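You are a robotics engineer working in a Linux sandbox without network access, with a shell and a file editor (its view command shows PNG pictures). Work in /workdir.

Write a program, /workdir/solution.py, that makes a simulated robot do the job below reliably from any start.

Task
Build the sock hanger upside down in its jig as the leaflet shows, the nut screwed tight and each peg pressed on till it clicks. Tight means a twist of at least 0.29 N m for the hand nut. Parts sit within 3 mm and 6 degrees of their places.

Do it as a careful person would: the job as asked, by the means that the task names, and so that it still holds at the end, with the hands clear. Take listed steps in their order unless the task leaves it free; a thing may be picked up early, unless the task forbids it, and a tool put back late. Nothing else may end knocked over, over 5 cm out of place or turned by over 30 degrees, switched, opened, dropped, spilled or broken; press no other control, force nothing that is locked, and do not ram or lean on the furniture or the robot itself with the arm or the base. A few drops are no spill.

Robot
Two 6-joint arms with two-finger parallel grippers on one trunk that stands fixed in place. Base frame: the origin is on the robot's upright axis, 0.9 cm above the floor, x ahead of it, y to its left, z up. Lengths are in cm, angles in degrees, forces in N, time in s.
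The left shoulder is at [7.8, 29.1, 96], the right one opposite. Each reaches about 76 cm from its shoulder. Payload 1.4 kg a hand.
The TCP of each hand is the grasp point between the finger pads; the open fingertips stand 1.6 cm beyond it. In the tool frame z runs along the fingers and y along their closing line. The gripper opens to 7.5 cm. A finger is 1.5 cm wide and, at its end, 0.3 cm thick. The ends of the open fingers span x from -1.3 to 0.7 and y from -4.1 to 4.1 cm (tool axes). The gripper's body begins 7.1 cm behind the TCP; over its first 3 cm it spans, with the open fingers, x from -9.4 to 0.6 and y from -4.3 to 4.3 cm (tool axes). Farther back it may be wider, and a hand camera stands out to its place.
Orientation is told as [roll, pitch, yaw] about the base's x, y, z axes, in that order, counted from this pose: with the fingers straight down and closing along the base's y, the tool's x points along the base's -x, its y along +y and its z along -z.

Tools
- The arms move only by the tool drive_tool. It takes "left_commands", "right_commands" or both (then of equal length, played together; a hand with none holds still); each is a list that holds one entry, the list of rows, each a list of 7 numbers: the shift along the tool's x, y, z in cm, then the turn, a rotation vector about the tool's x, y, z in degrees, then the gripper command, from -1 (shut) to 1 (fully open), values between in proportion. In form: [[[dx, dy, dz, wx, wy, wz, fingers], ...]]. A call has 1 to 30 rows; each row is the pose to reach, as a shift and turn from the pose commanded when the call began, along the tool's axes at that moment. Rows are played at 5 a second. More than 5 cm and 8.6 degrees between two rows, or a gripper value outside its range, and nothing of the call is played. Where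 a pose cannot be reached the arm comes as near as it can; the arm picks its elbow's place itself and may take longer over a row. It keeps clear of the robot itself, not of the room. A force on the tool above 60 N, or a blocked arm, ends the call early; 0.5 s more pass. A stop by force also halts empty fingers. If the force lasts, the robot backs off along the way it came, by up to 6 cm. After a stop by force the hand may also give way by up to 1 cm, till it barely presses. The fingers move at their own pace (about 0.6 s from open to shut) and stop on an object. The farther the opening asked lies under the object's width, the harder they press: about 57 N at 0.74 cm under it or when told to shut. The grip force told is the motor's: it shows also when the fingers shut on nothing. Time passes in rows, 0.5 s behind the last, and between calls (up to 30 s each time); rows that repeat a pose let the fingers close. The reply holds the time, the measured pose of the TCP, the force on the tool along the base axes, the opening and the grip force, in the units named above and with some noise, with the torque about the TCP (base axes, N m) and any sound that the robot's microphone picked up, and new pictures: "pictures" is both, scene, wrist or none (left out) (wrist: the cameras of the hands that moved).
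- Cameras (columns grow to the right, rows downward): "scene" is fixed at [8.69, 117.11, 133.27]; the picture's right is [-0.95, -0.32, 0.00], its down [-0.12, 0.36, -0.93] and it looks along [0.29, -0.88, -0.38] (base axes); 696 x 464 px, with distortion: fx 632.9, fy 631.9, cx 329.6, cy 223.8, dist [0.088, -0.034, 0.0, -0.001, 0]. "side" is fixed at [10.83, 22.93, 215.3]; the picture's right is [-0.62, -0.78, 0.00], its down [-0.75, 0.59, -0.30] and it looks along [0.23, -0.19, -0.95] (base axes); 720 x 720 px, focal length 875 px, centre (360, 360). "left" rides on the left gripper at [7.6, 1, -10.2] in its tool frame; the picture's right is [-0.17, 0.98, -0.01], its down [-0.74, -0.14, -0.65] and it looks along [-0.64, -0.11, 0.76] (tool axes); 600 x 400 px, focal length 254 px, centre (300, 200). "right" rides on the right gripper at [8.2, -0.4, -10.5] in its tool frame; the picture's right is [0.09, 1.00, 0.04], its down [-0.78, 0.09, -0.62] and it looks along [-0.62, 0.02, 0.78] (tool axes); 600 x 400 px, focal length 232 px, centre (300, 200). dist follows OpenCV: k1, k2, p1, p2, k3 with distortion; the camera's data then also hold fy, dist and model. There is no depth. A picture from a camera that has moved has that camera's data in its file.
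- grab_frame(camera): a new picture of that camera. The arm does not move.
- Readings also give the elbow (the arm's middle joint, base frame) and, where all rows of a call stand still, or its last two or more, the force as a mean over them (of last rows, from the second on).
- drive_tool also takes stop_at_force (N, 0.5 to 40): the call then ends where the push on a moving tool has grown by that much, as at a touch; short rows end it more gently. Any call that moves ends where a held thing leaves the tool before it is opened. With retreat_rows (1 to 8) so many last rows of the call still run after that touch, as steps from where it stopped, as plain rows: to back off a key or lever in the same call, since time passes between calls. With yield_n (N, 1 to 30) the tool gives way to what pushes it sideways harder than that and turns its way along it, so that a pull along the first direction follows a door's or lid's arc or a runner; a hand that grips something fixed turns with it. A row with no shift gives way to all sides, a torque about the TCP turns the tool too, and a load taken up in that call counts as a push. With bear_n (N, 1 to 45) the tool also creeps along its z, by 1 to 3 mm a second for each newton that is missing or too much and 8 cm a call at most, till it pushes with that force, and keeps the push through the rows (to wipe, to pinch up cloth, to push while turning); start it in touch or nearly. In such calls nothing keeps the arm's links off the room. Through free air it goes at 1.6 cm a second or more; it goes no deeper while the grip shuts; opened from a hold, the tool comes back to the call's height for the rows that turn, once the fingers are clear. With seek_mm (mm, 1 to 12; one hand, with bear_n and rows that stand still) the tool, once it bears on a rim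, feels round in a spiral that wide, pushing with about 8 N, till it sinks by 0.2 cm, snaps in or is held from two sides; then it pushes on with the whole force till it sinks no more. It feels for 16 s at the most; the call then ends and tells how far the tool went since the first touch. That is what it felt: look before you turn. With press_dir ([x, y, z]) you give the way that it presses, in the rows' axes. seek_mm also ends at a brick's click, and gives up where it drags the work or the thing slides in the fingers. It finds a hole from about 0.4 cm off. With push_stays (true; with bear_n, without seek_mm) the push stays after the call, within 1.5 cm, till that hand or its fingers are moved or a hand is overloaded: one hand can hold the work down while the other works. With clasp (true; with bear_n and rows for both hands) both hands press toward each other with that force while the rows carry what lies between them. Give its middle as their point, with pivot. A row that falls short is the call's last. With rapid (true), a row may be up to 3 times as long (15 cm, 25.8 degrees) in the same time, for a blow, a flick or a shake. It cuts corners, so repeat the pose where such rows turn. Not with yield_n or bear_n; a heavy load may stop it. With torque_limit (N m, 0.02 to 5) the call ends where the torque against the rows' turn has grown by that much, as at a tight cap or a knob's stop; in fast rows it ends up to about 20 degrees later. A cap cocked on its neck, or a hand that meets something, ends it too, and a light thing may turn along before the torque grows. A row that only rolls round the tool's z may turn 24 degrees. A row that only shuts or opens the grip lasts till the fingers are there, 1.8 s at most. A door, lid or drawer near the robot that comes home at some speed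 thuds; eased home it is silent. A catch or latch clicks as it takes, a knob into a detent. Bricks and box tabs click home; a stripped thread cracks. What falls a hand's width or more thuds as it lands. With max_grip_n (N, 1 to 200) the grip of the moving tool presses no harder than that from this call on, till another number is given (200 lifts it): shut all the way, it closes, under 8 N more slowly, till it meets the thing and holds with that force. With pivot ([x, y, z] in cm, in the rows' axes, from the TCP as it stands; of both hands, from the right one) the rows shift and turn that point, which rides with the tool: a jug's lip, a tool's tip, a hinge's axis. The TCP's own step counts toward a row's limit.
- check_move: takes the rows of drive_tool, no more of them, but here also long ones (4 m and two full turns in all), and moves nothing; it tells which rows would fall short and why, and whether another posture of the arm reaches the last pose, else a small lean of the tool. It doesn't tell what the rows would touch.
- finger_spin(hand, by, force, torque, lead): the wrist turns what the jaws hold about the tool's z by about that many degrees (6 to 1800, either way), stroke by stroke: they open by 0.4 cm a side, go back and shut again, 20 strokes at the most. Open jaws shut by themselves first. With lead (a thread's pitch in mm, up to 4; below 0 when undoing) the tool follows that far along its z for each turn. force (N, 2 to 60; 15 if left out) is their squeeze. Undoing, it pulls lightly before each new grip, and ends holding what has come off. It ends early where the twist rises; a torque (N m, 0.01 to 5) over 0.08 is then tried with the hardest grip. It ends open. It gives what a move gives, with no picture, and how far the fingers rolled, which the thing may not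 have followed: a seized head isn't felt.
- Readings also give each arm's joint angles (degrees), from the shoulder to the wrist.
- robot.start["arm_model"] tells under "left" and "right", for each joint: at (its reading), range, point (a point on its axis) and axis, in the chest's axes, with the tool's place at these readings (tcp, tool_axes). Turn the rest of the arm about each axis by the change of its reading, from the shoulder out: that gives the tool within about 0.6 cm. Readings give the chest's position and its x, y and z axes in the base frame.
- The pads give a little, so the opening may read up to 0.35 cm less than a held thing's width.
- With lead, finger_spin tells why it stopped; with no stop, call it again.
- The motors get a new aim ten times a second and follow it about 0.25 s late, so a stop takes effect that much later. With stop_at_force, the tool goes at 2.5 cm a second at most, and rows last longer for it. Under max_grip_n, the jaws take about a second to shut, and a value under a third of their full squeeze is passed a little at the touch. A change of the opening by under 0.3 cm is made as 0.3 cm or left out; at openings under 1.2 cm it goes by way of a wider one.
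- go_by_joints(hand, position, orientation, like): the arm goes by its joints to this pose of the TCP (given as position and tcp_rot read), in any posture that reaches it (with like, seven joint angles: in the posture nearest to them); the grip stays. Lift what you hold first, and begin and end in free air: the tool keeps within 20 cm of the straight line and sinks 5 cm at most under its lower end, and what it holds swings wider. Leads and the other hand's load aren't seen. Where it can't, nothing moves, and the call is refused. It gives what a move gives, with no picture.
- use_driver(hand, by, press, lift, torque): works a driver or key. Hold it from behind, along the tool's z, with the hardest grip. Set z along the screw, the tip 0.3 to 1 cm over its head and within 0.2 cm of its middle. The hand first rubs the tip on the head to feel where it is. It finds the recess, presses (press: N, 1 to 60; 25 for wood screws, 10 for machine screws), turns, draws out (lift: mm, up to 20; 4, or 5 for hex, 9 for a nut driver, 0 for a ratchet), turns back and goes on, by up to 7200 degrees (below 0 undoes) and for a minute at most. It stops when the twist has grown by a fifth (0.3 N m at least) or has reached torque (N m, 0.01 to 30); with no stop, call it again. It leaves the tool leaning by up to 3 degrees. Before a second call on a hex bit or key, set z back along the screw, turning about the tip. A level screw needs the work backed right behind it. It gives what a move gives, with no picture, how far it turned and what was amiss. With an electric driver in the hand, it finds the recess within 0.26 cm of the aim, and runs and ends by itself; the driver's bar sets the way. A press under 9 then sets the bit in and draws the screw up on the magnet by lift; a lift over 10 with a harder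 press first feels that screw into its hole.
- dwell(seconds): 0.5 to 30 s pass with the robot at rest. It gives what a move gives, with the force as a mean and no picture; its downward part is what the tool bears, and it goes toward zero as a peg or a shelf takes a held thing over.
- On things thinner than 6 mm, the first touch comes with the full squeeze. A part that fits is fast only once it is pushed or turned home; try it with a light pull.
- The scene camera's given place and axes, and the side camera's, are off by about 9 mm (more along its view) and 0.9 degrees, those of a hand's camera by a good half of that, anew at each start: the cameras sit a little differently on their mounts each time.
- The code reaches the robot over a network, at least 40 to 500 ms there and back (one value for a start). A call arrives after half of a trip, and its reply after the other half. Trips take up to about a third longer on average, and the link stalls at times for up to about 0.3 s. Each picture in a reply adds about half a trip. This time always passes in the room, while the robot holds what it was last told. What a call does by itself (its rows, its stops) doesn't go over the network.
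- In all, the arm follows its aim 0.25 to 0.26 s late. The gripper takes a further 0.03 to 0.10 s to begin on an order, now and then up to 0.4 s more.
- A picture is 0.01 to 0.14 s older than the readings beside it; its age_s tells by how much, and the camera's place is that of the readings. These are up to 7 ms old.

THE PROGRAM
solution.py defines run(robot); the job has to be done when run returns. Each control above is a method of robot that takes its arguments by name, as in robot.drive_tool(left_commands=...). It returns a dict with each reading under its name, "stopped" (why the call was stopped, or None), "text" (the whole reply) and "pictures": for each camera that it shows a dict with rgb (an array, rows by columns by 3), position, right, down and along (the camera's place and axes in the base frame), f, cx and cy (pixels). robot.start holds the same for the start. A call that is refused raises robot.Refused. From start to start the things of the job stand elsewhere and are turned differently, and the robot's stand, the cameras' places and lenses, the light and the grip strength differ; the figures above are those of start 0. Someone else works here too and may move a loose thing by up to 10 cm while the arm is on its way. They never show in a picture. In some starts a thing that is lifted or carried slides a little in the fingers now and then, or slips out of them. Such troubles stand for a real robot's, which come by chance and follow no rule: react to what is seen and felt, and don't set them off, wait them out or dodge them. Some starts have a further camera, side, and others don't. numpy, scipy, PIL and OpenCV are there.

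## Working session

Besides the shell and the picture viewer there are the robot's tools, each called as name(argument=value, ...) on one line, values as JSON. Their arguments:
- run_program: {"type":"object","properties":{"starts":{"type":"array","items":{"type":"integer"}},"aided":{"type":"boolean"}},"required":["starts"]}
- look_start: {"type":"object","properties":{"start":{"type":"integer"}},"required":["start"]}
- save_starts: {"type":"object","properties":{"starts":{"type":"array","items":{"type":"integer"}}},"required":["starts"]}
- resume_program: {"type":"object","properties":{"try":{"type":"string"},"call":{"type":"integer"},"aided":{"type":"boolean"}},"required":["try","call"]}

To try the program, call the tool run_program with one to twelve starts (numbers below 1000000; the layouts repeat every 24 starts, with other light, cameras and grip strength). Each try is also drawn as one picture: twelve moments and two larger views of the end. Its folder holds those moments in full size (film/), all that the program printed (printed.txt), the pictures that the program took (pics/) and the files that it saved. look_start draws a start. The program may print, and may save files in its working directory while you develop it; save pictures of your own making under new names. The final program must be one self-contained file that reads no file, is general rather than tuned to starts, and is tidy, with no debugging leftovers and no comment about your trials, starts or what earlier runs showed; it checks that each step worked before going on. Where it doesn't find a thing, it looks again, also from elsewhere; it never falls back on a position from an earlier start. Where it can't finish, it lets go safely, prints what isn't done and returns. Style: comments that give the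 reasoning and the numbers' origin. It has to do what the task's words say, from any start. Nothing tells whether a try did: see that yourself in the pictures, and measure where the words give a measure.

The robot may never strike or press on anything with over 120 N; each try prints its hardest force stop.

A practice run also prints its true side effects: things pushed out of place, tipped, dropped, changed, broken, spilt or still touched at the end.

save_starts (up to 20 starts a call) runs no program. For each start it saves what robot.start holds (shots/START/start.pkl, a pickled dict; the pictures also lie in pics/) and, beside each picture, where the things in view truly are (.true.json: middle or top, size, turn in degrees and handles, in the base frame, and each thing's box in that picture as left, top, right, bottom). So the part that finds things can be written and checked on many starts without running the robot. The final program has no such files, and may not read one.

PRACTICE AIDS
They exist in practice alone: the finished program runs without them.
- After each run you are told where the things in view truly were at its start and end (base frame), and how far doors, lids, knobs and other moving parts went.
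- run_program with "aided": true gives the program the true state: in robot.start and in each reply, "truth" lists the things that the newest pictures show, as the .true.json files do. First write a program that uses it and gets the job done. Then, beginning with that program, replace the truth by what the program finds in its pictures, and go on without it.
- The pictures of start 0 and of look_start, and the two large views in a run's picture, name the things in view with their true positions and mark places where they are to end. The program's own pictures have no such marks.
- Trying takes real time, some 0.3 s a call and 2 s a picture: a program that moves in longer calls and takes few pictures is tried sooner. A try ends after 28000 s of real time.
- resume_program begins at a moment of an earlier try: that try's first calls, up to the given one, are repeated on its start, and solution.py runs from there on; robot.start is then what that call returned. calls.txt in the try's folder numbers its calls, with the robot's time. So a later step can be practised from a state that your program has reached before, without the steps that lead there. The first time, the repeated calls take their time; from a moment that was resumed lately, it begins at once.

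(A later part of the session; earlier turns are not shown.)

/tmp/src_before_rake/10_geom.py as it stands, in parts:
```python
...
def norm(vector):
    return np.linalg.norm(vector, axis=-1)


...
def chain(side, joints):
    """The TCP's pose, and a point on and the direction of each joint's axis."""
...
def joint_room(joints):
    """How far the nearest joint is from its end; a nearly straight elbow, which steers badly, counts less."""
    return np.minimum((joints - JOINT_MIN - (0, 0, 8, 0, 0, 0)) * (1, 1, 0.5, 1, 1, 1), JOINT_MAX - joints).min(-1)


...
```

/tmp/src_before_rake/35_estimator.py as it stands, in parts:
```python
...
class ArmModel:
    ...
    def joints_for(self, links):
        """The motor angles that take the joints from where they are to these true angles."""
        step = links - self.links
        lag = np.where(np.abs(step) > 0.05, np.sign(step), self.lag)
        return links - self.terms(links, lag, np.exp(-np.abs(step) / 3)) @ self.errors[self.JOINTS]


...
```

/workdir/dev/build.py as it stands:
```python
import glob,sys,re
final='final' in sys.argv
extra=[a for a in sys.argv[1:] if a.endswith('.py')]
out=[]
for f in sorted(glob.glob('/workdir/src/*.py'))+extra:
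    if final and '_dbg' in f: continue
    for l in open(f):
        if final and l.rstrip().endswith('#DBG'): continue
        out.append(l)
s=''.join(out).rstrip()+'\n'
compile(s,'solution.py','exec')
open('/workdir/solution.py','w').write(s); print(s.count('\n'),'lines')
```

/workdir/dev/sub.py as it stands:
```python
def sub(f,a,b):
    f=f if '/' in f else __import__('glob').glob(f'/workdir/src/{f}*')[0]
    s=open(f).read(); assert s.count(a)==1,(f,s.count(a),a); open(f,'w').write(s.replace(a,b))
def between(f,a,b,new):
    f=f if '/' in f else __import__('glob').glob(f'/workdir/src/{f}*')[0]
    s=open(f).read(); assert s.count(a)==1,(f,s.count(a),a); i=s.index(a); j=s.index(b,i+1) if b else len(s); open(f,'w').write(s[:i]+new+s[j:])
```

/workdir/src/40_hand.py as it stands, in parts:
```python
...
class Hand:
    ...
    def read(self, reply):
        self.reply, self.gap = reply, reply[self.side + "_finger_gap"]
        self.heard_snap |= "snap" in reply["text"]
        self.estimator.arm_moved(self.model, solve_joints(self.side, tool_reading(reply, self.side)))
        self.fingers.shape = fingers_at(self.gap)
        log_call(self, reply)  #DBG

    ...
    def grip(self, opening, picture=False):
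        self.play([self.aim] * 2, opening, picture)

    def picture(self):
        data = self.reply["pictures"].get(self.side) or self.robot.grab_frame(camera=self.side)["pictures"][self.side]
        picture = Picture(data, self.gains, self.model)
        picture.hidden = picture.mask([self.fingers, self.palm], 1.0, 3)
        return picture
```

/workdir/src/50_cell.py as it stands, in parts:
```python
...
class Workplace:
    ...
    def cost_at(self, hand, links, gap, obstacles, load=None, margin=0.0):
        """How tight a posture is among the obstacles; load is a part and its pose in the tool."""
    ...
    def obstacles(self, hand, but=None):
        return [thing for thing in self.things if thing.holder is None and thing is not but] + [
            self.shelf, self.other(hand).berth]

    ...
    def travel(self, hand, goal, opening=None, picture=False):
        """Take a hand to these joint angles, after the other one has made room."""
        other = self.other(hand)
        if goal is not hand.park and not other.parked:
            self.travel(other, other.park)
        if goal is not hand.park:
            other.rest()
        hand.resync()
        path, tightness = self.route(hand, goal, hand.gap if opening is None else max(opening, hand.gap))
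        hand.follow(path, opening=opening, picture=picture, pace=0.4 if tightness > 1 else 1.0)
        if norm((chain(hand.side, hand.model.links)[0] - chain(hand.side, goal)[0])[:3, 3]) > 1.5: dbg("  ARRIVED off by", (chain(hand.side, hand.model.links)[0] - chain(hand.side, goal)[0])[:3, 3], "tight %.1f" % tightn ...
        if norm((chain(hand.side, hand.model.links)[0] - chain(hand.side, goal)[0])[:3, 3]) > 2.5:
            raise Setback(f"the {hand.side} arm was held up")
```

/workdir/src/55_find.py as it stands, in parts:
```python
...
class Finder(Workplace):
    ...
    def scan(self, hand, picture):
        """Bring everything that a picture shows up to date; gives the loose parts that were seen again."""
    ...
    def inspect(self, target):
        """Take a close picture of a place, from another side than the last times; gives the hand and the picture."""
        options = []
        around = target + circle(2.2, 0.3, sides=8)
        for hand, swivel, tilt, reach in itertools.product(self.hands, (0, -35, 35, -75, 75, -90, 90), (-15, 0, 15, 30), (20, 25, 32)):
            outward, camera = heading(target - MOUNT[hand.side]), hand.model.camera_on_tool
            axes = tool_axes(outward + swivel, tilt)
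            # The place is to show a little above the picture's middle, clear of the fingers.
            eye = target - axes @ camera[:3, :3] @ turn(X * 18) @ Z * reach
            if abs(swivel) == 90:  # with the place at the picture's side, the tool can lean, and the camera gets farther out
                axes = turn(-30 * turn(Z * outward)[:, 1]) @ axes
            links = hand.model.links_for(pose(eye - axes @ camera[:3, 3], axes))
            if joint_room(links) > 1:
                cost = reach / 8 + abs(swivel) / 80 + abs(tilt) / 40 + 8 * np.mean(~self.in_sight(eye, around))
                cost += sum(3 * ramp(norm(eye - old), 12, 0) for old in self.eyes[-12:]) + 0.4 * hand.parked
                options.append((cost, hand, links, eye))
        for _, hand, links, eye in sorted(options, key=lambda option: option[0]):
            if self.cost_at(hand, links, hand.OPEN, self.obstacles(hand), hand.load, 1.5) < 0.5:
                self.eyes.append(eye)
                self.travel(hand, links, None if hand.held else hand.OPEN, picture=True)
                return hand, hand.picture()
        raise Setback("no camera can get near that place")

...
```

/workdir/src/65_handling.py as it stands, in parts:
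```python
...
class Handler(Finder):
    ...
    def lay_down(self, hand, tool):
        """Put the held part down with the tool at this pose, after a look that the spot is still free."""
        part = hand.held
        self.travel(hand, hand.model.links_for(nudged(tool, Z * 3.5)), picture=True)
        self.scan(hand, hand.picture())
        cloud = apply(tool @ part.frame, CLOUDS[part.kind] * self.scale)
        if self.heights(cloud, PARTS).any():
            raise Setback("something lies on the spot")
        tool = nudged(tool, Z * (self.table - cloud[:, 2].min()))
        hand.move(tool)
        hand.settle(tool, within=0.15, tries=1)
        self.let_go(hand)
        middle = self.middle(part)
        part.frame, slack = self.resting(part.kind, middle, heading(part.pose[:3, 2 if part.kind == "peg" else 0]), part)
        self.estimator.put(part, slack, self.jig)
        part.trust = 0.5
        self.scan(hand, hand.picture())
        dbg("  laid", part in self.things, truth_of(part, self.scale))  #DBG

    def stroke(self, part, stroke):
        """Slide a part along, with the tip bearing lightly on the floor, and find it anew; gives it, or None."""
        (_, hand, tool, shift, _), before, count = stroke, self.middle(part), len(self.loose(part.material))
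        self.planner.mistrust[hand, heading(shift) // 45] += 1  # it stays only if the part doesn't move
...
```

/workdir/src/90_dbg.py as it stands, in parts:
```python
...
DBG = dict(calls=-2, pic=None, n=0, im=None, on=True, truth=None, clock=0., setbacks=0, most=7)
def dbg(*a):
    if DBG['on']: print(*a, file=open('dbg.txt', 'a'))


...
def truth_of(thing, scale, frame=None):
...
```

```bash
cd /workdir && python - <<'EOF'
exec(open('/workdir/dev/sub.py').read())
sub('65','''        part.trust = 0.5
        self.scan(hand, hand.picture())
''','''        part.trust = 0.5
        if part not in self.scan(hand, hand.picture()):  # it may cling to a pad; opening wide shakes it off
            dbg("  UNSEEN after laying", truth_of(part, self.scale))  #DBG
            clear = (gap for gap in (hand.OPEN, 6, 4.5) if self.cost_at(hand, hand.model.links, gap, self.obstacles(hand)) < CLASH)
            hand.grip(max(next(clear, 0), hand.gap), picture=True)
            self.scan(hand, hand.picture())
''')
sub('50','''        if norm((chain(hand.side, hand.model.links)[0] - chain(hand.side, goal)[0])[:3, 3]) > 2.5:
''','''        if np.abs(hand.aim - hand.model.joints).max() > 5.5:  # friction alone holds a joint back by up to 3.5 degrees
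''')
sub('55','''            if joint_room(links) > 1:''','''            if joint_room(hand.model.joints_for(links)) > 1:''')
EOF
python dev/build.py && wc -l solution.py && cat src/90_dbg.py && cat dev/brief.py
```

```text
2668 lines
2668 solution.py
def draw_fit(im, fit, k, org=(0, 0)):
    if not hasattr(fit, 'dbg'): return
    pixels, normals, misses, left, found, trust, hits = fit.dbg
    if len(pixels) != len(fit.border): return
    for p, n, m, l, h, b in zip(pixels, normals, misses, left, hits, fit.border):
        q = (p + n * (m - l) + .5 - org) * k - .5
        cv2.circle(im, (int(q[0] * 8), int(q[1] * 8)), 6 if k < 2.5 else 9, ((0, 255, 0) if b else (255, 255, 0)) if h else ((0, 0, 255) if b else (255, 0, 255)), -1, cv2.LINE_AA, 3)


def crop_fit(fit, size=400, more=()):
    pic = fit.picture
    px = fit.dbg[0] if hasattr(fit, 'dbg') else pic.project(fit.thing.position[None])[0]
    c = (px.min(0) + px.max(0)) / 2; r = max((px.max(0) - px.min(0)).max() / 2 + 8, 25)
    k = size / (2 * r); org = c - r + .5
    M = np.array([[k, 0, (.5 - org[0]) * k - .5], [0, k, (.5 - org[1]) * k - .5]])
    im = cv2.warpAffine(np.clip(pic.rgb[..., ::-1], 0, 255).astype(np.uint8), M, (size, size), flags=cv2.INTER_CUBIC)
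    for f in (fit, *more): draw_fit(im, f, k, org)
    return im




import os, pickle, time, sys
np.set_printoptions(precision=2, suppress=True, linewidth=250, legacy="1.25")
DBG = dict(calls=-2, pic=None, n=0, im=None, on=True, truth=None, clock=0., setbacks=0, most=7)


def dbg(*a):
    if DBG['on']: print(*a, file=open('dbg.txt', 'a'))


def log_call(hand, r):
    DBG['calls'] += 1; DBG['truth'] = r.get('truth'); DBG['clock'] = r['clock']
    ex = [l for l in r['text'].split('\n') if l.strip() and not l.startswith(('left_', 'right_', 'chest', 'clock', 'left joints allow', 'right joints allow', 'pictures', 'picture'))]
    f = sys._getframe(2); names = []
    while f and len(names) < 4: names.append(f.f_code.co_name); f = f.f_back
    if hasattr(hand, 'aim'):
        dbg('   .', 't%.1f' % r['clock'], hand.side[0], '<'.join(n for n in names if n not in ('play', 'follow')), hand.model.pose[:3, 3], 'lag', (hand.aim - hand.model.joints).round(1), 'F', r[hand.side + '_force'], 'gap', hand.gap, r['stopped'] or '', ex or '')


def flush_pic():
    if DBG['im'] is not None:
        os.makedirs('v', exist_ok=True); cv2.imwrite('v/%03d.jpg' % DBG['n'], DBG['im'], [cv2.IMWRITE_JPEG_QUALITY, 88])


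def log_fit(hand, picture, fit):
    if not DBG['on']: return
    if DBG['pic'] is not picture:
        flush_pic(); DBG['pic'] = picture; DBG['n'] += 1
        DBG['im'] = cv2.resize(np.clip(picture.rgb[..., ::-1], 0, 255).astype(np.uint8), None, fx=2, fy=2, interpolation=cv2.INTER_CUBIC)
    if fit is not None and fit.outline > 15:
        draw_fit(DBG['im'], fit, 2)
        dbg('      v%d' % DBG['n'], fit.thing.kind, fit.thing.material, 'sup %.2f out %.0f shown %.2f sur %.1f' % (fit.support, fit.outline, fit.shown, fit.surprise), fit.change)


NAMES = dict(arm='hanger arm', disc='clamp disc', nut='hand nut', peg='swivel peg', hub='hanger hub', board='pin board')
MIDS = dict(arm=1.02, disc=0.41, nut=1.27, peg=2.68, hub=-1.63, board=0.8)


def truth_of(thing, scale, frame=None):
    if not DBG['truth'] or thing.kind not in NAMES: return ''
    frame = thing.pose if frame is None else frame
    c = apply(frame, Z * MIDS[thing.kind] * scale)
    L = [t for t in DBG['truth'] if t['name'] == NAMES[thing.kind]]
    if not L: return ''
    t = min(L, key=lambda t: norm(t['centre'] - c))
    return 'TRUE-est %s tilt %s/%.0f yaw %s/%.0f foot %s' % (t['centre'] - c, t['tilt'], angle_between(frame[:3, 2], Z), t['yaw'], heading(frame[:3, 0]), t['foot_top_z'])


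def log_lead(hand, went, step):
    if DBG['on']: print(hand.side, *np.concatenate([hand.model.joints, hand.aim - hand.model.joints, went, step]).round(2), file=open('lead.txt', 'a'))


def checkpoint(W, name, *more):
    rb = W.hands[0].robot
    if not DBG['on']: return
    for h in W.hands: h.robot = None
    tr, W.troubles = W.troubles, None
    import types
    m = sys.modules.setdefault(Thing.__module__, types.ModuleType(Thing.__module__))
    for k, v in globals().items():
        if isinstance(v, type) and v.__module__ == Thing.__module__: setattr(m, k, v)
    pickle.dump((W, *more), open(name + '.pkl', 'wb')); dbg("SAVED", name, "clock", DBG["clock"])
    for h in W.hands: h.robot = rb
    W.troubles = tr


def restore(robot, path):
    import types
    m = sys.modules.setdefault(Thing.__module__, types.ModuleType(Thing.__module__))
    for k, v in globals().items():
        if isinstance(v, type) and v.__module__ == Thing.__module__: setattr(m, k, v)
    W, *more = pickle.load(open(path, 'rb'))
    for h in W.hands: h.robot = robot; h.__dict__.setdefault('heard_snap', False)
    W.troubles = (Setback, robot.Refused) if robot else (Setback,); W.planner = Raker(W); W.__dict__.setdefault('ready', set()); W.__dict__.setdefault('strokes_left', 50)
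    for m, seats in W.seats.items():
        for s in seats: s.__dict__.setdefault('fast', bool(s.part) and m in ('teal', 'orange')); s.__dict__.setdefault('tried', False)
    return (W, *more)


"""brief.py RUN START : one line per leg"""
import sys,re,glob
f=glob.glob(f'/workdir/runs/*{sys.argv[1]}_start{sys.argv[2]}/dbg.txt')[0]
t=0;cur=None;out=[];v=0
def flush():
    global cur
    if cur: out.append('%4d v%-4d %s |%s'%(cur[0],cur[3],cur[1],''.join(cur[2])))
    cur=None
for l in open(f):
    m=re.match(r'   \. t(\d+)',l)
    if m: t=int(m.group(1))
    if m and cur:
        for w,c in (('thud',' THUD'),('left the tool',' LEFT'),('crack',' CRACK')):
            if w in l: cur[2].append(c)
    m=re.match(r'      v(\d+)',l)
    if m: v=int(m.group(1))
    s=re.sub(r'\s+',' ',l).strip()
    if l.startswith('PICK'):
        flush(); m=re.match(r'PICK \w+ (\w+) (\w)\w+ \((\S+), \S+ (\S+), (\S+)\) \((\S+), (\S+)\) \[ ?(\S+) (\S+) .*cost (\S+) (\w+)',s)
        g=m.groups(); cur=[t,'%s %s x%.1f y%s t%s s%s/%s (%.0f,%.0f) c%s %s'%(g[0],g[1],float(g[2]),*g[3:7],float(g[7]),float(g[8]),g[9],g[10]),[],v]
    elif l.startswith(('TIGHTEN','RAKE','PUSH','RIGHT','PRESS','CHECK')): flush(); cur=[t,s[:70],[],v]
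    elif l.startswith(('STOCK','CLEAR')): flush(); out.append('%4d '%t+s[:60 if l[0]=='C' else 12])
    elif l.startswith('SETBACK'):
        if cur: cur[2].append(' !'+s[8:70]); flush()
        else: out.append('%4d v%d !'%(t,v)+s[8:70])
    elif cur:
        w=s.split(' ')[0]
        c={'hover':'h','land':'l','sink':'s','lower':'w','stroke':'o','CONFIRM':'C','TIGHT':'T'}.get(w)
        if c: cur[2].append(c)
        if w=='press' and s.endswith('True'): cur[2].append('(%s)'%s.split()[1])
        if w=='laid': cur[2].append(s.split()[1][0])
flush(); print('\n'.join(out))
```

run_program(starts=[12,0,7,10], aided=true)

```text
start 12: the program crashed; ended at 1339 s after 789 calls; force stops 0; side effects: hanger hub tipped; hanger hub was pushed out of place; hanger red is still touched; picture: runs/034_start12/film.png
truly, at the start (base frame, cm): hanger arm middle [43.6, 36.5, 75.0], turned -109.0 degrees; hanger arm middle [49.4, 30.6, 75.0], turned -94.0 degrees; hanger arm middle [57.4, 36.4, 75.0], turned -121.0 degrees; hanger arm middle [59.1, 18.1, 75.0], turned 173.0 degrees; clamp disc middle [67.1, 25.7, 74.3], turned 103.0 degrees; swivel peg middle [68.1, -29.8, 74.6], turned -121.0 degrees; swivel peg middle [68.6, -21.0, 74.6], turned 57.0 degrees; swivel peg middle [49.2, -6.9, 75.7], turned 161.0 degrees; swivel peg middle [42.2, -38.4, 74.6], turned 131.0 degrees; swivel peg middle [28.3, -24.0, 74.6], turned 167.0 degrees; swivel peg middle [40.6, -11.8, 74.6], turned 144.0 degrees; swivel peg middle [50.8, -14.8, 75.0], turned 103.0 degrees; swivel peg middle [37.0, 12.5, 74.6], turned 20.0 degrees; hand nut middle [61.6, -23.6, 75.2], turned -18.0 degrees; swivel peg middle [34.7, -35.2, 74.6], turned 173.0 degrees; hanger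 hub middle [52.4, 2.8, 80.1], turned -102.0 degrees
truly, at the end (base frame, cm): hanger arm middle [62.7, -13.6, 80.3], turned 159.0 degrees; hanger arm middle [64.5, -12.2, 93.0], turned 141.0 degrees; hanger arm middle [74.8, -20.3, 79.7], turned -38.0 degrees; hanger arm middle [76.1, -18.6, 92.2], turned -21.0 degrees; clamp disc middle [69.3, -16.6, 86.3], turned 132.0 degrees; swivel peg middle [74.2, -21.0, 92.2], turned 132.0 degrees; swivel peg middle [79.2, -22.9, 96.7], turned -47.0 degrees; swivel peg middle [62.0, -16.4, 81.3], turned -3.0 degrees; swivel peg middle [59.8, -12.1, 98.0], turned 45.0 degrees; swivel peg middle [72.9, -22.5, 80.7], turned -26.0 degrees; swivel peg middle [77.0, -25.8, 75.9], turned -15.0 degrees; swivel peg middle [63.6, -15.1, 92.8], turned -24.0 degrees; swivel peg middle [56.7, -14.5, 76.9], turned -35.0 degrees; hand nut middle [68.4, -18.2, 86.5], turned -39.0 degrees; swivel peg middle [66.6, -21.4, 86.1], turned -150.0 degrees; hanger hub middle [70.9, -13.6, 85.7], turned 47.0 degrees
Traceback (most recent call last):
  File "solution.py", line 2533, in persist
    self.recover()
    ~~~~~~~~~~~~^^
  File "solution.py", line 2525, in recover
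    self.lay_down(hand, self.planner.spot_for(hand))
    ~~~~~~~~~~~~~^^^^^^^^^^^^^^^^^^^^^^^^^^^^^^^^^^^
  File "solution.py", line 2101, in lay_down
    self.travel(hand, hand.model.links_for(nudged(tool, Z * 3.5)), picture=True)
    ~~~~~~~~~~~^^^^^^^^^^^^^^^^^^^^^^^^^^^^^^^^^^^^^^^^^^^^^^^^^^^^^^^^^^^^^^^^^
  File "solution.py", line 1208, in travel
    raise Setback(f"the {hand.side} arm was held up")
<run_path>.Setback: the right arm was held up

During handling of the above exception, another exception occurred:

Traceback (most recent call last):
  File "solution.py", line 2564, in run
    job.build()
    ~~~~~~~~~^^
  File "solution.py", line 2546, in build
    self.persist(self.fill, material)
    ~~~~~~~~~~~~^^^^^^^^^^^^^^^^^^^^^
  File "solution.py", line 2539, in persist
    dbg("SETBACK", setback); DBG["setbacks"] += 1; assert DBG["setbacks"] < DBG["most"]  #DBG
                                                          ^^^^^^^^^^^^^^^^^^^^^^^^^^^^^
AssertionError

start 0: the program crashed; ended at 1700 s after 908 calls; force stops 0; side effects: hanger yellow is still touched; picture: runs/034_start0/film.png
truly, at the start (base frame, cm): hanger arm middle [39.3, 27.4, 74.2], turned -47.0 degrees; hanger arm middle [51.4, 42.1, 74.2], turned -179.0 degrees; hanger arm middle [33.2, 12.1, 74.2], turned -73.0 degrees; hanger arm middle [55.2, 35.7, 74.2], turned 12.0 degrees; clamp disc middle [51.4, 25.2, 73.5], turned 0.0 degrees; swivel peg middle [40.7, -18.9, 73.9], turned 146.0 degrees; swivel peg middle [57.7, -10.0, 73.9], turned -135.0 degrees; swivel peg middle [40.0, -7.2, 74.7], turned -171.0 degrees; swivel peg middle [60.0, 6.2, 74.8], turned 89.0 degrees; swivel peg middle [59.2, 12.0, 74.8], turned -152.0 degrees; swivel peg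 middle [48.1, -3.0, 74.8], turned 61.0 degrees; swivel peg middle [49.8, -38.1, 73.9], turned -145.0 degrees; swivel peg middle [65.8, -28.3, 73.9], turned -114.0 degrees; hand nut middle [36.3, -21.0, 74.4], turned -131.0 degrees; swivel peg middle [39.2, -11.9, 73.9], turned -96.0 degrees; hanger hub middle [51.3, 6.6, 79.1], turned -82.0 degrees
truly, at the end (base frame, cm): hanger arm middle [56.9, 13.5, 81.9], turned 50.0 degrees; hanger arm middle [44.3, 12.0, 81.9], turned 143.0 degrees; hanger arm middle [45.8, -0.5, 81.9], turned -128.0 degrees; hanger arm middle [58.3, 1.1, 81.9], turned -39.0 degrees; clamp disc middle [51.4, 6.6, 82.4], turned 148.0 degrees; swivel peg middle [56.8, 12.8, 84.7], turned 89.0 degrees; swivel peg middle [63.0, -2.7, 84.7], turned -158.0 degrees; swivel peg middle [57.7, 1.6, 84.7], turned 174.0 degrees; swivel peg middle [44.0, 23.4, 73.9], turned -157.0 degrees; swivel peg middle [44.9, 11.5, 84.7], turned -128.0 degrees; swivel peg middle [60.8, 18.1, 84.7], turned 110.0 degrees; swivel peg middle [46.3, 0.1, 84.7], turned 143.0 degrees; swivel peg middle [39.6, 15.6, 84.7], turned 173.0 degrees; hand nut middle [51.4, 6.6, 84.1], turned -160.0 degrees; swivel peg middle [39.2, -11.9, 73.9], turned -96.0 degrees; hanger hub middle [51.4, 6.6, 79.1], turned -82.0 degrees
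Traceback (most recent call last):
  File "solution.py", line 2535, in persist
    if step(*arguments):
       ~~~~^^^^^^^^^^^^
  File "solution.py", line 2509, in fill
    self.advance(material, [seat for seat in seats if seat.part is None])
    ~~~~~~~~~~~~^^^^^^^^^^^^^^^^^^^^^^^^^^^^^^^^^^^^^^^^^^^^^^^^^^^^^^^^^
  File "solution.py", line 2492, in advance
    self.carry(leg)
    ~~~~~~~~~~^^^^^
  File "solution.py", line 2426, in carry
    self.pick(leg)
    ~~~~~~~~~^^^^^
  File "solution.py", line 2024, in pick
    self.shut(hand, part, grasp, tool(0))
    ~~~~~~~~~^^^^^^^^^^^^^^^^^^^^^^^^^^^^
  File "solution.py", line 2046, in shut
    raise Setback(f"the fingers do not get around the {part.kind}")
<run_path>.Setback: the fingers do not get around the peg

During handling of the above exception, another exception occurred:

Traceback (most recent call last):
  File "solution.py", line 2564, in run
    job.build()
    ~~~~~~~~~^^
  File "solution.py", line 2546, in build
    self.persist(self.fill, material)
    ~~~~~~~~~~~~^^^^^^^^^^^^^^^^^^^^^
  File "solution.py", line 2539, in persist
    dbg("SETBACK", setback); DBG["setbacks"] += 1; assert DBG["setbacks"] < DBG["most"]  #DBG
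                                                          ^^^^^^^^^^^^^^^^^^^^^^^^^^^^^
AssertionError

start 7: the program ran to its end; ended at 1693 s after 990 calls; force stops 0; side effects: none; picture: runs/034_start7/film.png
truly, at the start (base frame, cm): hanger arm middle [41.2, 17.8, 75.8], turned 7.0 degrees; hanger arm middle [56.3, 32.5, 75.8], turned -56.0 degrees; hanger arm middle [49.1, 36.4, 75.8], turned -81.0 degrees; hanger arm middle [41.6, 35.2, 75.8], turned 65.0 degrees; clamp disc middle [73.5, 11.3, 75.2], turned 11.0 degrees; swivel peg middle [58.9, -31.7, 75.5], turned 28.0 degrees; swivel peg middle [37.9, -13.2, 75.5], turned 173.0 degrees; swivel peg middle [33.2, -28.6, 75.5], turned 137.0 degrees; swivel peg middle [50.2, -10.0, 76.5], turned -88.0 degrees; swivel peg middle [71.5, -4.1, 75.5], turned 16.0 degrees; swivel peg middle [54.7, -16.8, 75.5], turned 65.0 degrees; swivel peg middle [55.4, -11.1, 76.5], turned -153.0 degrees; swivel peg middle [54.2, -39.0, 75.5], turned 125.0 degrees; hand nut middle [67.6, -15.7, 76.1], turned 68.0 degrees; swivel peg middle [33.3, -17.4, 75.5], turned 171.0 degrees; hanger hub middle [51.4, 0.0, 80.8], turned -93.0 degrees
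truly, at the end (base frame, cm): hanger arm middle [44.5, -6.0, 83.6], turned -139.0 degrees; hanger arm middle [57.3, -7.0, 83.6], turned -51.0 degrees; hanger arm middle [45.4, 6.8, 83.6], turned 132.0 degrees; hanger arm middle [58.3, 5.9, 83.6], turned 39.0 degrees; clamp disc middle [51.4, 0.0, 84.1], turned 33.0 degrees; swivel peg middle [45.9, 6.2, 86.5], turned 123.0 degrees; swivel peg middle [40.0, -9.9, 86.4], turned 130.0 degrees; swivel peg middle [57.7, 5.4, 86.4], turned -118.0 degrees; swivel peg middle [41.4, 11.3, 86.5], turned 161.0 degrees; swivel peg middle [56.8, -6.4, 86.5], turned 71.0 degrees; swivel peg middle [61.1, -11.6, 86.5], turned -1.0 degrees; swivel peg middle [45.1, -5.5, 86.5], turned 146.0 degrees; swivel peg middle [63.0, 9.7, 86.5], turned 175.0 degrees; hand nut middle [51.4, 0.0, 85.9], turned -22.0 degrees; swivel peg middle [51.5, 0.1, 88.9], turned 86.0 degrees
The sock hanger is built: the nut is tight and every peg is home.

start 10: the program crashed; ended at 1652 s after 889 calls; force stops 0; side effects: hanger nut is still touched; picture: runs/034_start10/film.png
truly, at the start (base frame, cm): hanger arm middle [44.3, 32.3, 75.6], turned 70.0 degrees; hanger arm middle [51.9, 39.2, 75.6], turned -46.0 degrees; hanger arm middle [33.4, 34.8, 75.6], turned 90.0 degrees; hanger arm middle [41.8, 21.1, 75.6], turned 173.0 degrees; clamp disc middle [65.4, 28.6, 75.0], turned -70.0 degrees; swivel peg middle [59.9, 5.2, 76.2], turned -99.0 degrees; swivel peg middle [64.4, -30.4, 75.3], turned -77.0 degrees; swivel peg middle [42.4, -13.2, 75.3], turned -144.0 degrees; swivel peg middle [38.7, -10.8, 75.3], turned -18.0 degrees; swivel peg middle [53.8, -17.9, 76.1], turned 177.0 degrees; swivel peg middle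 [60.6, -15.0, 75.8], turned 5.0 degrees; swivel peg middle [44.4, 1.7, 76.2], turned -45.0 degrees; swivel peg middle [59.0, -9.6, 75.3], turned 83.0 degrees; hand nut middle [46.9, -34.8, 75.8], turned -169.0 degrees; swivel peg middle [45.6, -22.0, 76.1], turned 106.0 degrees; hanger hub middle [51.5, 5.6, 80.3], turned -88.0 degrees
truly, at the end (base frame, cm): hanger arm middle [57.8, -0.3, 83.0], turned -42.0 degrees; hanger arm middle [57.4, 12.0, 83.0], turned 48.0 degrees; hanger arm middle [45.0, 11.5, 83.0], turned 138.0 degrees; hanger arm middle [45.4, -0.7, 83.0], turned -134.0 degrees; clamp disc middle [51.5, 5.6, 83.5], turned -76.0 degrees; swivel peg middle [36.6, 30.9, 75.3], turned -89.0 degrees; swivel peg middle [64.4, -30.4, 75.3], turned -77.0 degrees; swivel peg middle [42.4, -13.2, 75.3], turned -144.0 degrees; swivel peg middle [38.7, -10.8, 75.3], turned -18.0 degrees; swivel peg middle [53.8, -17.9, 76.1], turned 177.0 degrees; swivel peg middle [60.6, -15.0, 75.8], turned 5.0 degrees; swivel peg middle [41.3, 39.8, 75.3], turned 29.0 degrees; swivel peg middle [59.0, -9.6, 75.3], turned 83.0 degrees; hand nut middle [51.4, 5.6, 85.2], turned -84.0 degrees; swivel peg middle [45.6, -22.0, 76.1], turned 106.0 degrees; hanger hub middle [51.4, 5.6, 80.4], turned -88.0 degrees
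Traceback (most recent call last):
  File "solution.py", line 2535, in persist
    if step(*arguments):
       ~~~~^^^^^^^^^^^^
  File "solution.py", line 2505, in fill
    seat.fast = self.tighten(seat) if seat.part.kind == "nut" else self.press_home(seat)
                ~~~~~~~~~~~~^^^^^^
  File "solution.py", line 2303, in tighten
    tight = hand.turn_till(path(yaws[2::2], -0.1), self.TIGHT)
  File "solution.py", line 1037, in turn_till
    self.follow([links])
    ~~~~~~~~~~~^^^^^^^^^
  File "solution.py", line 912, in follow
    self.play(aims, **options)
    ~~~~~~~~~^^^^^^^^^^^^^^^^^
  File "solution.py", line 885, in play
    raise Setback(f"the {self.side} arm stopped: {self.reply['stopped'] or 'out of reach'}")
<run_path>.Setback: the left arm stopped: stopped in row 4 (left hand): the held thing left the tool; the commanded pose is now the measured one

During handling of the above exception, another exception occurred:

Traceback (most recent call last):
  File "solution.py", line 2564, in run
    job.build()
    ~~~~~~~~~^^
  File "solution.py", line 2546, in build
    self.persist(self.fill, material)
    ~~~~~~~~~~~~^^^^^^^^^^^^^^^^^^^^^
  File "solution.py", line 2539, in persist
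    dbg("SETBACK", setback); DBG["setbacks"] += 1; assert DBG["setbacks"] < DBG["most"]  #DBG
                                                          ^^^^^^^^^^^^^^^^^^^^^^^^^^^^^
AssertionError
```

```bash
cd /workdir && for s in 12 0 10; do echo "== $s"; python dev/brief.py 034 $s; done; cat dev/span.sh
```

```text
== 12
  71 STOCK 1.053 
  71 CLEAR? yellow [52.25 -7.19 75.74] 3.4 1.6
  71 v197  yellow r x2.9 y180 t24 s0/0 (52,-7) c10.7 relay |T
  95 CLEAR? yellow [ 51.85 -16.76 75.73] 5.5 0.4
  95 v202  yellow r x2.9 y0 t24 s0/0 (52,-17) c10.0 relay |T
 118 CLEAR? blue [34.25 11.97 74.75] 7.8 0.5
 118 v207  blue l x2.9 y0 t24 s0/0 (34,12) c9.1 relay |T
 149 v212  teal l x-2.4 y180 t-24 s0/0 (43,37) c3.5 seat |hlC
 183 v221  teal l x-2.4 y0 t34 s0/0 (49,31) c2.6 seat |hlC
 209 v230  teal l x-2.4 y180 t24 s0/0 (57,37) c2.1 seat |hlC
 238 v239  teal l x-2.4 y180 t34 s0/0 (59,19) c2.3 seat |hlC
 266 v248  orange l x0.0 y0 t44 s345/0 (67,27) c1.5 seat |hhlwC
 296 v259  dark r x0.0 y0 t44 s330/0 (62,-23) c2.0 seat |hlshlC
 345 v271  TIGHTEN left (0, 0.4, 0, 42) 33 -93 |oooooooooooooooooT
 753 v289  yellow r x2.9 y0 t-32 s0/0 (57,-30) c2.3 seat |hls(13)C
 801 v299  yellow r x2.9 y0 t-12 s0/0 (32,-18) c0.9 seat |hls(14)C
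 840 v309  yellow r x2.9 y0 t0 s-30/0 (31,-24) c8.3 seat |hls(14)C
 884 v321  yellow r x2.9 y180 t44 s-20/0 (70,-26) c4.4 seat |hls(16)C
 934 v331  blue l x2.9 y0 t-12 s0/0 (39,22) c0.9 seat |hlsC
 984 v348  PRESS left (0, 1.5, 0, 42) -9 -37 |(25)
1007 v350  blue r x2.9 y180 t44 s10/0 (45,-40) c3.6 seat |hls(18)C
1051 v360  blue l x2.9 y180 t12 s-10/0 (43,-13) c5.3 seat |hls(16)C
1103 v370  blue r x2.9 y0 t48 s-20/0 (68,-23) c13.5 relay |T
1142 v375  blue l x2.9 y0 t-12 s0/0 (39,22) c0.9 seat |hls(20)C
1198 v385  red r x3.7 y180 t44 s0/0 (38,-35) c5.4 seat |hlshlhlhlhl !the peg did not find its pin
1315 v402 !the right arm was held up
1320 v402 !the right arm was held up
1324 v402 !the right arm was held up
1329 v402 !the right arm was held up
1334 v402 !the right arm was held up
1338 v402 !the right arm was held up
== 0
  97 STOCK 0.992 
  97 CLEAR? yellow [61.12 13.34 74.9 ] None None
  97 v199  RAKE? yellow [58.82 12.03 73.97] [('l', -2.2, array([-9.9, 3.6]), 2),  |
  97 v199  teal l x3.6 y0 t-24 s0/0 (39,27) c1.9 relay |
 126 v202  RAKE? yellow [58.83 12.04 74.01] [('l', -3.5, array([-9.9, 3.6]), None |T
 173 CLEAR? yellow [37.39 -6.53 74.04] 7.8 1.8
 173 v210  yellow l x2.9 y0 t34 s0/0 (37,-7) c10.9 relay |T
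 201 CLEAR? yellow [60.26 12.04 75.08] None 6.2
 201 v215  yellow l x2.7 y105 t34 s0/0 (60,12) c18.7 relay |T
 230 CLEAR? blue [59.78 3.63 75.06] None None
 230 v220  RAKE? blue [59.84 6.27 74.09] [('l', -3.4, array([-4.3, 7.4]), 2), ('r |
 230 v220  teal l x3.6 y0 t-24 s0/0 (40,28) c2.0 relay |
 250 v223  RAKE? blue [59.84 6.29 74.1 ] [('l', -5.2, array([-4.3, 7.4]), None)] |
 287 v230  RAKE? blue [57.04 11.73 74.11] [('l', -7.9, array([-8. , 6.7]), None)] |T
 340 CLEAR? blue [46.65 -5.38 75.04] 8.5 8.5
 340 v240  blue r x2.6 y0 t34 s0/15 (47,-5) c21.4 relay | !the hand does not get over the peg
 378 CLEAR? blue [46.57 -5.3 75.02] 9.7 9.1
 378 v244  blue r x2.6 y0 t44 s10/15 (47,-5) c22.1 relay |T
 404 CLEAR? blue [53.25 17.96 75.01] 11.8 1.6
 404 v249  blue l x0.8 y0 t44 s0/0 (53,18) c13.2 relay |T
 453 v256  teal l x-2.4 y0 t34 s0/0 (55,36) c1.4 seat |hllwC
 506 v267  teal l x-2.4 y0 t34 s0/0 (40,28) c1.9 seat |hhhlsC
 537 v279  teal r x-2.4 y180 t34 s0/0 (33,12) c1.8 seat |hlC
 584 v288  teal l x-2.4 y180 t24 s0/0 (51,42) c1.6 seat |hllwC
 642 v299  orange l x0.0 y0 t24 s330/0 (51,25) c1.5 seat |hlwC
 675 v309  dark r x0.0 y0 t44 s60/0 (36,-21) c1.4 seat |hlC
 710 v318  TIGHTEN left (0, 0.4, 0, 34) 47 -100 |oooooooooooooooooooT
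1225 v338  yellow l x2.9 y0 t-24 s0/0 (35,30) c1.9 seat |hls(18)C
1270 v350  yellow l x2.9 y180 t44 s0/0 (43,-20) c1.5 seat |hls(16)C
1313 v360  yellow r x2.9 y180 t44 s0/0 (51,-37) c1.5 seat |hls(18)C
1358 v370  yellow l x2.9 y180 t24 s0/0 (62,30) c3.0 seat |hhls(14)C
1412 v382  blue l x2.9 y180 t44 s0/0 (36,-6) c3.1 seat |hls(22)C
1464 v393  blue l x2.9 y0 t-12 s20/0 (43,26) c5.0 seat | !the fingers do not get around the peg
1485 v395  blue r x2.9 y0 t-32 s40/0 (59,-8) c9.0 seat |hls(20)C
1536 v405  blue r x2.9 y180 t44 s-20/0 (65,-34) c4.6 seat |hls(18)C
1593 v416  blue l x2.9 y0 t-12 s20/0 (43,26) c3.9 seat | !the fingers do not get around the peg
1615 v419  blue l x2.9 y0 t-12 s20/0 (43,26) c6.0 seat | !the fingers do not get around the peg
1636 v422  blue l x3.7 y0 t-12 s20/0 (42,26) c6.8 seat | !the fingers do not get around the peg
1660 v426  blue l x2.9 y0 t-12 s20/0 (43,26) c7.9 seat | !the fingers do not get around the peg
1686 v430  blue l x3.7 y0 t-12 s20/0 (43,26) c8.0 seat | !the fingers do not get around the peg
== 10
  81 STOCK 0.968 
  81 CLEAR? yellow [42.25 3.8 76.21] 11.9 1.4
  81 v200  yellow l x2.9 y0 t48 s0/0 (42,4) c11.4 relay |T
 115 CLEAR? yellow [59.93 8.15 76.13] None None
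 115 v205  RAKE? yellow [59.55 5.6 75.26] [('l', -4.6, array([-4.3, 7.4]), 2)] |
 115 v205  teal l x3.6 y0 t-24 s0/0 (33,35) c1.8 relay |
 137 v208  RAKE? yellow [59.53 5.6 75.28] [('l', -5.9, array([-4.3, 7.4]), None)] |
 174 v214  RAKE? yellow [58.09 10.39 75.28] [('l', -7.7, array([-9.9, 3.6]), None |T
 226 CLEAR? yellow [53.46 12.39 76.21] 6.4 5.2
 226 v224  yellow l x2.9 y180 t24 s0/15 (53,12) c14.2 relay |T
 259 v229  teal l x-2.4 y0 t44 s0/0 (51,40) c1.7 seat |hlllC
 321 v241  teal l x-2.4 y0 t34 s0/0 (44,33) c1.6 seat |hllwC
 368 v252  teal l x-2.4 y180 t24 s0/0 (52,28) c1.4 seat |hllC
 411 v262  teal l x-2.4 y180 t12 s0/0 (41,21) c3.3 seat |hhhlwC
 451 v274  orange l x0.0 y0 t44 s345/0 (65,29) c1.7 seat |hlwC
 482 v284  dark r x0.0 y0 t44 s0/0 (47,-35) c1.4 seat |hlC
 521 v293  TIGHTEN left (0, 0.4, 0, 42) 47 -100 |ooooooooooooooooo LEFT !the left arm stopped: stopped in row 4 (left hand): the held t
1013 v311  TIGHTEN left (0, 0.4, 0, 42) 47 -100 |oooooo LEFT !the left arm stopped: stopped in row 4 (left hand): the held t
1192 v318  TIGHTEN left (0, 0.4, 0, 42) 47 -100 |oooo LEFT !the left arm stopped: stopped in row 4 (left hand): the held t
1304 v323  TIGHTEN left (0, 0.4, 0, 42) 47 -100 |ooo LEFT !the left arm stopped: stopped in row 5 (left hand): the held t
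1394 v327  TIGHTEN left (0, 0.4, 0, 42) 47 -100 |oo LEFT !the left arm stopped: stopped in row 4 (left hand): the held t
1454 v330  TIGHTEN left (0, 0.4, 0, 42) 47 -100 |ooo LEFT !the left arm stopped: stopped in row 4 (left hand): the held t
1540 v334  TIGHTEN left (0, 0.4, 0, 42) 47 -100 |oooo LEFT !the left arm stopped: stopped in row 4 (left hand): the held t
#!/bin/bash
# span.sh RUN START T0 T1 [all] : log between two clock times
awk -v a=$3 -v b=$4 '/^   \. t/{t=substr($2,2)+0} t>=a && t<=b' /workdir/runs/*$1_start$2/dbg.txt | grep -v "pulse want\|^      " | ( [ -n "$5" ] && cat || grep -v "^     line\|line_up\|travel<\|^SAVED" ) | sed 's/TRUE-est/T/; s/  */ /g; s/\[ /[/g; s/ yaw [-0-9.\/]*//; s/<thread<mount//' | cut -c1-190
```

View /workdir/runs/034_start12/film.png

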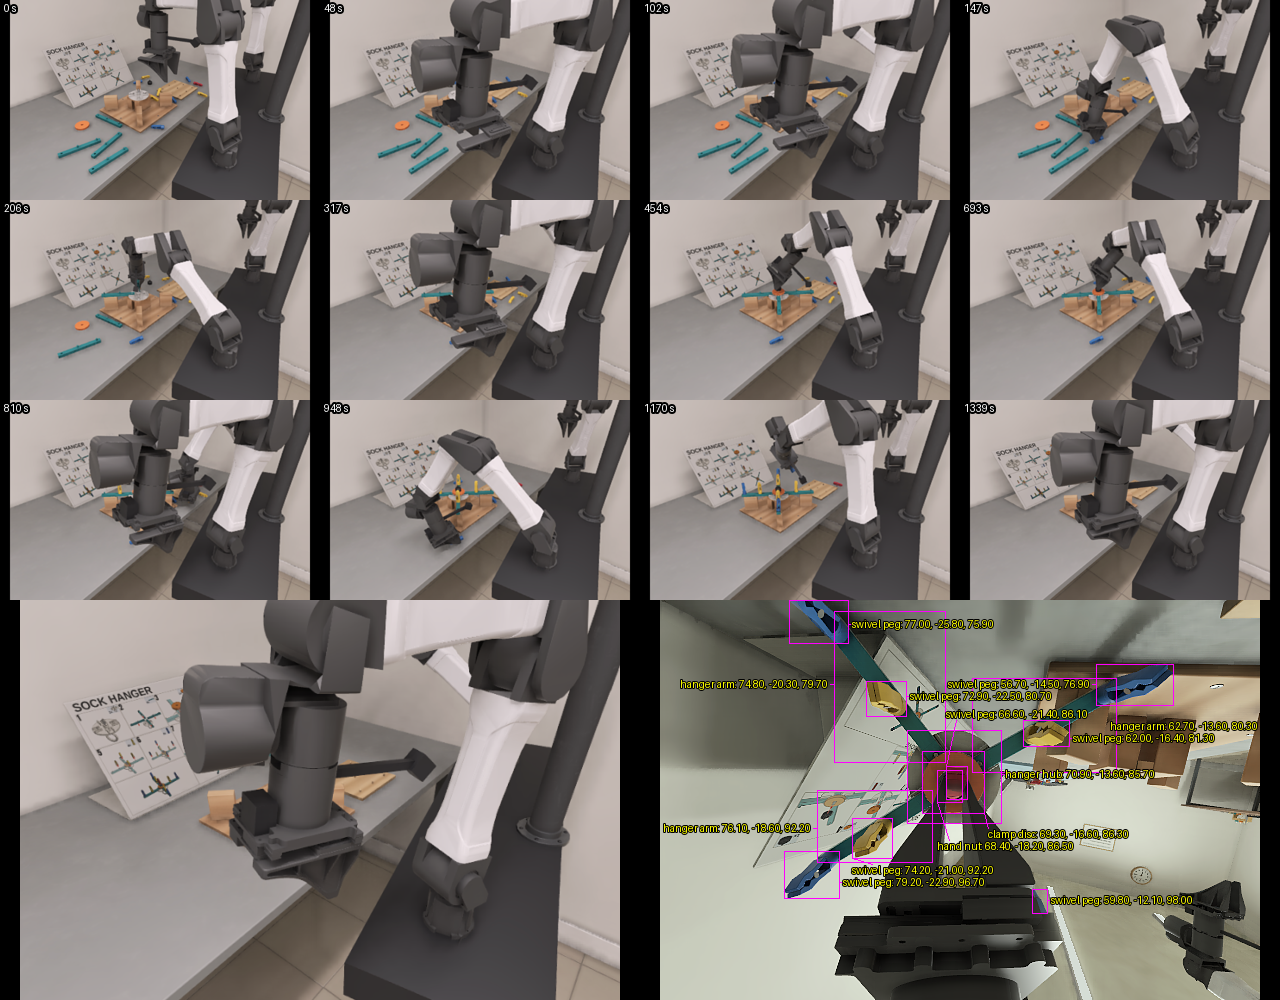

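```bash
cd /workdir && dev/span.sh 034 12 1215 1290 | grep -v "pulse\|lift<" | head -70
```

```text
 at grasp err [0.02 0.04 0.24] T [-0.68 -0.46 0.02] tilt 93/93 foot [73.6, 75.6]
 . t1220.2 r grip<shut<pick [33.78 -34.53 75.82] lag [-0.2 -0. -0.1 -0.1 0.2 -0.2] F [-1.5, 1.1, -1.0] gap 1.12 
 . t1221.7 r move<pick [33.92 -34.57 79.42] lag [-0. -1.1 -1. 1.8 0.1 -0. ] F [-0.5, 1.4, -7.9] gap 1.1 
 lifted gap 1.1 T [-0.63 -0.47 0.17] tilt 93/93 foot [77.3, 79.3]
 . t1231.6 r move<thread [52.56 2.1 91.64] lag [-0.5 2.2 -0.3 -0.7 1.2 0.7] F [1.1, -0.4, 3.7] gap 1.1 
 hover [0.1 -0.01 1.64] T [-0.07 -0.72 0.17] tilt 1/1 foot [87.5, 93.2]
 . t1233.1 r land [52.57 2.11 90.74] lag [-0.2 1.8 0.1 0.7 -0.6 0. ] F [-4.4, -0.9, 2.3] gap 1.1 
 . t1235.8 r sink [52.52 2.16 90.52] lag [0. 2.5 1.1 -0.1 -2.1 0.4] F [-6.0, -2.5, 5.4] gap 1.1 
 land [0.04 0.05 0.57] want [0. 0. 0.96] T [-0.12 -0.69 0.16] tilt 1/1 foot [86.4, 92.1]
 . t1238.7 r sink [52.46 2.18 90.03] lag [0.1 4.3 2.6 1.8 -7.7 0.4] F [-1.1, -0.1, 11.0] gap 1.1 
 sink [0.02 0.07 0.17] T [-0.1 -0.79 0.27] tilt 2/1 foot [86.0, 91.7]
 . t1240.5 r move<thread [52.69 2.02 90.5 ] lag [-0.3 -2.6 -2.4 3. -1.2 0.1] F [2.4, 2.0, -6.7] gap 1.1 
 . t1241.5 r move<thread [52.65 2.01 90.51] lag [-0.6 -3.2 0.9 1.5 2.7 1.3] F [14.3, 5.0, -2.9] gap 1.1 
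 hover [0.03 -0. 0.27] T [-0.09 -0.68 0.15] tilt 1/2 foot [86.1, 91.8]
 . t1251.9 r land [52.5 2.25 90.45] lag [-0.1 1.1 -0. 0.4 -0.5 -0.1] F [-8.0, -1.2, 0.9] gap 1.1 
 . t1254.6 r sink [52.46 2.38 90.22] lag [-0.1 2.5 1.1 0. -2.3 0.1] F [-7.1, -2.3, 4.2] gap 1.1 
 land [0.03 0.05 0.18] want [0. 0. 0.96] T [-0.09 -0.66 0.25] tilt 1/2 foot [86.0, 91.7]
 . t1256.3 r move<thread [52.52 2.15 90.72] lag [-0.2 -3.3 -2.5 2.8 0.3 0. ] F [0.5, 1.6, -7.6] gap 1.1 
 . t1257.5 r move<thread [52.54 2.03 90.73] lag [-0.7 -3.3 0.6 -1.6 3. 0.9] F [17.7, 5.6, -2.8] gap 1.1 
 hover [-0.01 -0.04 0.29] T [-0.14 -0.74 0.33] tilt 1/2 foot [86.3, 92.0]
 . t1267.9 r land [52.45 2.09 90.78] lag [-0. 1.4 -0.2 0.5 -0.6 -0.1] F [-4.9, -1.0, 1.3] gap 1.1 
 . t1270.6 r sink [52.44 2.21 90.25] lag [-0.2 2.5 0.6 0.7 -1.5 -0.1] F [-7.1, -1.6, 3.7] gap 1.1 
 land [0.04 0.03 0.19] want [0. 0. 0.96] T [-0.15 -0.71 0.23] tilt 2/2 foot [86.0, 91.8]
 . t1272.3 r move<thread [52.48 2.14 90.79] lag [-0.3 -3.3 -2.6 3. 0.4 -0.1] F [1.2, 2.0, -8.1] gap 1.1 
 . t1273.6 r move<thread [52.54 1.83 91.14] lag [-0.6 -2.8 0.5 -1.9 3.1 -0.1] F [14.6, 4.5, -2.2] gap 1.1 
 hover [-0.03 -0.31 0.84] T [-0.13 -0.64 0.27] tilt 1/2 foot [86.8, 92.5]
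 . t1284.2 r land [52.46 1.86 90.96] lag [-0.1 1.6 -0. 0.3 -0.5 -0.1] F [-7.3, 0.0, 0.2] gap 1.1 
 . t1286.8 r sink [52.51 2.06 90.25] lag [-0.2 2. 0.7 1. -2. 0. ] F [-5.3, -0.6, 2.8] gap 1.1 
 land [0.02 0.04 0.19] want [0. 0. 0.96] T [-0.17 -0.66 0.23] tilt 1/1 foot [86.1, 91.8]
 . t1288.5 r move<thread [52.53 2.04 90.93] lag [-0.2 -3.6 -1.8 2.3 0.2 -0. ] F [-0.3, 1.8, -8.1] gap 1.1 
 . t1289.8 r move<thread [52.49 1.96 90.88] lag [-0.8 -3.3 0.8 -2. 3. 0.9] F [17.7, 4.9, -3.1] gap 1.1 
 hover [-0.03 -0.11 0.42] T [-0.12 -0.7 0.48] tilt 1/2 foot [86.5, 92.2]
```

```bash
cd /workdir && python dev/brief.py 028 12 | tail -22; for f in runs/02[5-9]*/dbg.txt runs/03*/dbg.txt; do awk -v f=$f '/^PICK/{k=$2} k=="peg" && /^  (land|sink|pressed) /{print f, $0} k=="peg" && /^  press .*True/{print f, "SNAP"}' $f; done | sed 's/runs\///; s/\/dbg.txt//; s/TRUE-est.*foot/foot/; s/  */ /g; s/\[ /[/g; s/want.*foot/foot/' > /tmp/pegl.txt; wc -l /tmp/pegl.txt
```

```text
1515 v390  RAKE yellow [47.58 -0.87 75.6 ] cost 37.5 right tip [0.47 0.62 1.03] s |
1604 v400  RAKE yellow [47.55 -0.84 75.61] cost 40.3 right tip [0.22 0.55 1.02] s |
1658 v404  RAKE yellow [47.49 -0.82 75.62] cost 40.4 right tip [0.22 0.55 1.01] s |
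1723 v411  RAKE yellow [47.56 -0.86 75.62] cost 40.3 right tip [0.22 0.55 1.01] s |
1810 v420  RAKE yellow [47.45 -0.85 75.64] cost 40.4 right tip [0.22 0.55 0.99] s |
1902 v430  RAKE yellow [47.44 -0.86 75.66] cost 40.7 right tip [0.22 0.55 0.96] s |
1965 v438  RAKE yellow [47.52 -0.9 75.59] cost 40.3 right tip [0.22 0.55 1.04] sh |
2017 v444  RAKE yellow [47.55 -0.81 75.63] cost 40.4 right tip [0.22 0.55 1. ] sh |
2066 v448  RAKE yellow [47.54 -0.83 75.7 ] cost 40.4 right tip [0.22 0.55 0.93] s |
2142 v455  RAKE yellow [47.51 -0.84 75.64] cost 40.4 right tip [0.22 0.55 0.98] s |
2239 v467  RAKE yellow [47.74 -1.15 75.33] cost 39.4 right tip [0.48 0.65 0.86] s |
2297 v474  RAKE yellow [47.61 -0.78 75.57] cost 38.2 right tip [0.47 0.62 1.06] s |
2374 v482  RAKE yellow [47.52 -0.8 75.74] cost 40.4 right tip [0.22 0.55 0.88] sh |
2427 v486  RAKE yellow [47.47 -0.84 75.64] cost 40.4 right tip [0.22 0.55 0.98] s | !the peg is not where it was
2494 v493  RAKE yellow [47.56 -0.88 75.71] cost 37.3 right tip [0.47 0.62 0.91] s | !the peg is not where it was
2570 v501  RAKE yellow [47.46 -0.9 75.65] cost 40.3 right tip [0.22 0.55 0.98] sh |
2626 v505  RAKE yellow [47.51 -0.86 75.68] cost 40.4 right tip [0.22 0.55 0.94] s |
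2719 v515  RAKE yellow [47.54 -0.82 75.66] cost 40.4 right tip [0.22 0.55 0.97] s |
2802 v523  RAKE yellow [47.6 -0.88 75.67] cost 37.4 right tip [0.47 0.62 0.96] sh |
2837 v525  yellow r x0.8 y0 t44 s0/0 (45,-8) c12.5 relay |T
2868 v531  yellow l x2.9 y0 t-12 s0/0 (39,22) c0.9 seat |hlhlhlhlhl !the peg did not find its pin
2960 v549  yellow l x2.9 y0 t-24 s0/0 (48,26) c0.9 seat |hlhlhhhl !the peg has slipped off its stud
536 /tmp/pegl.txt
```

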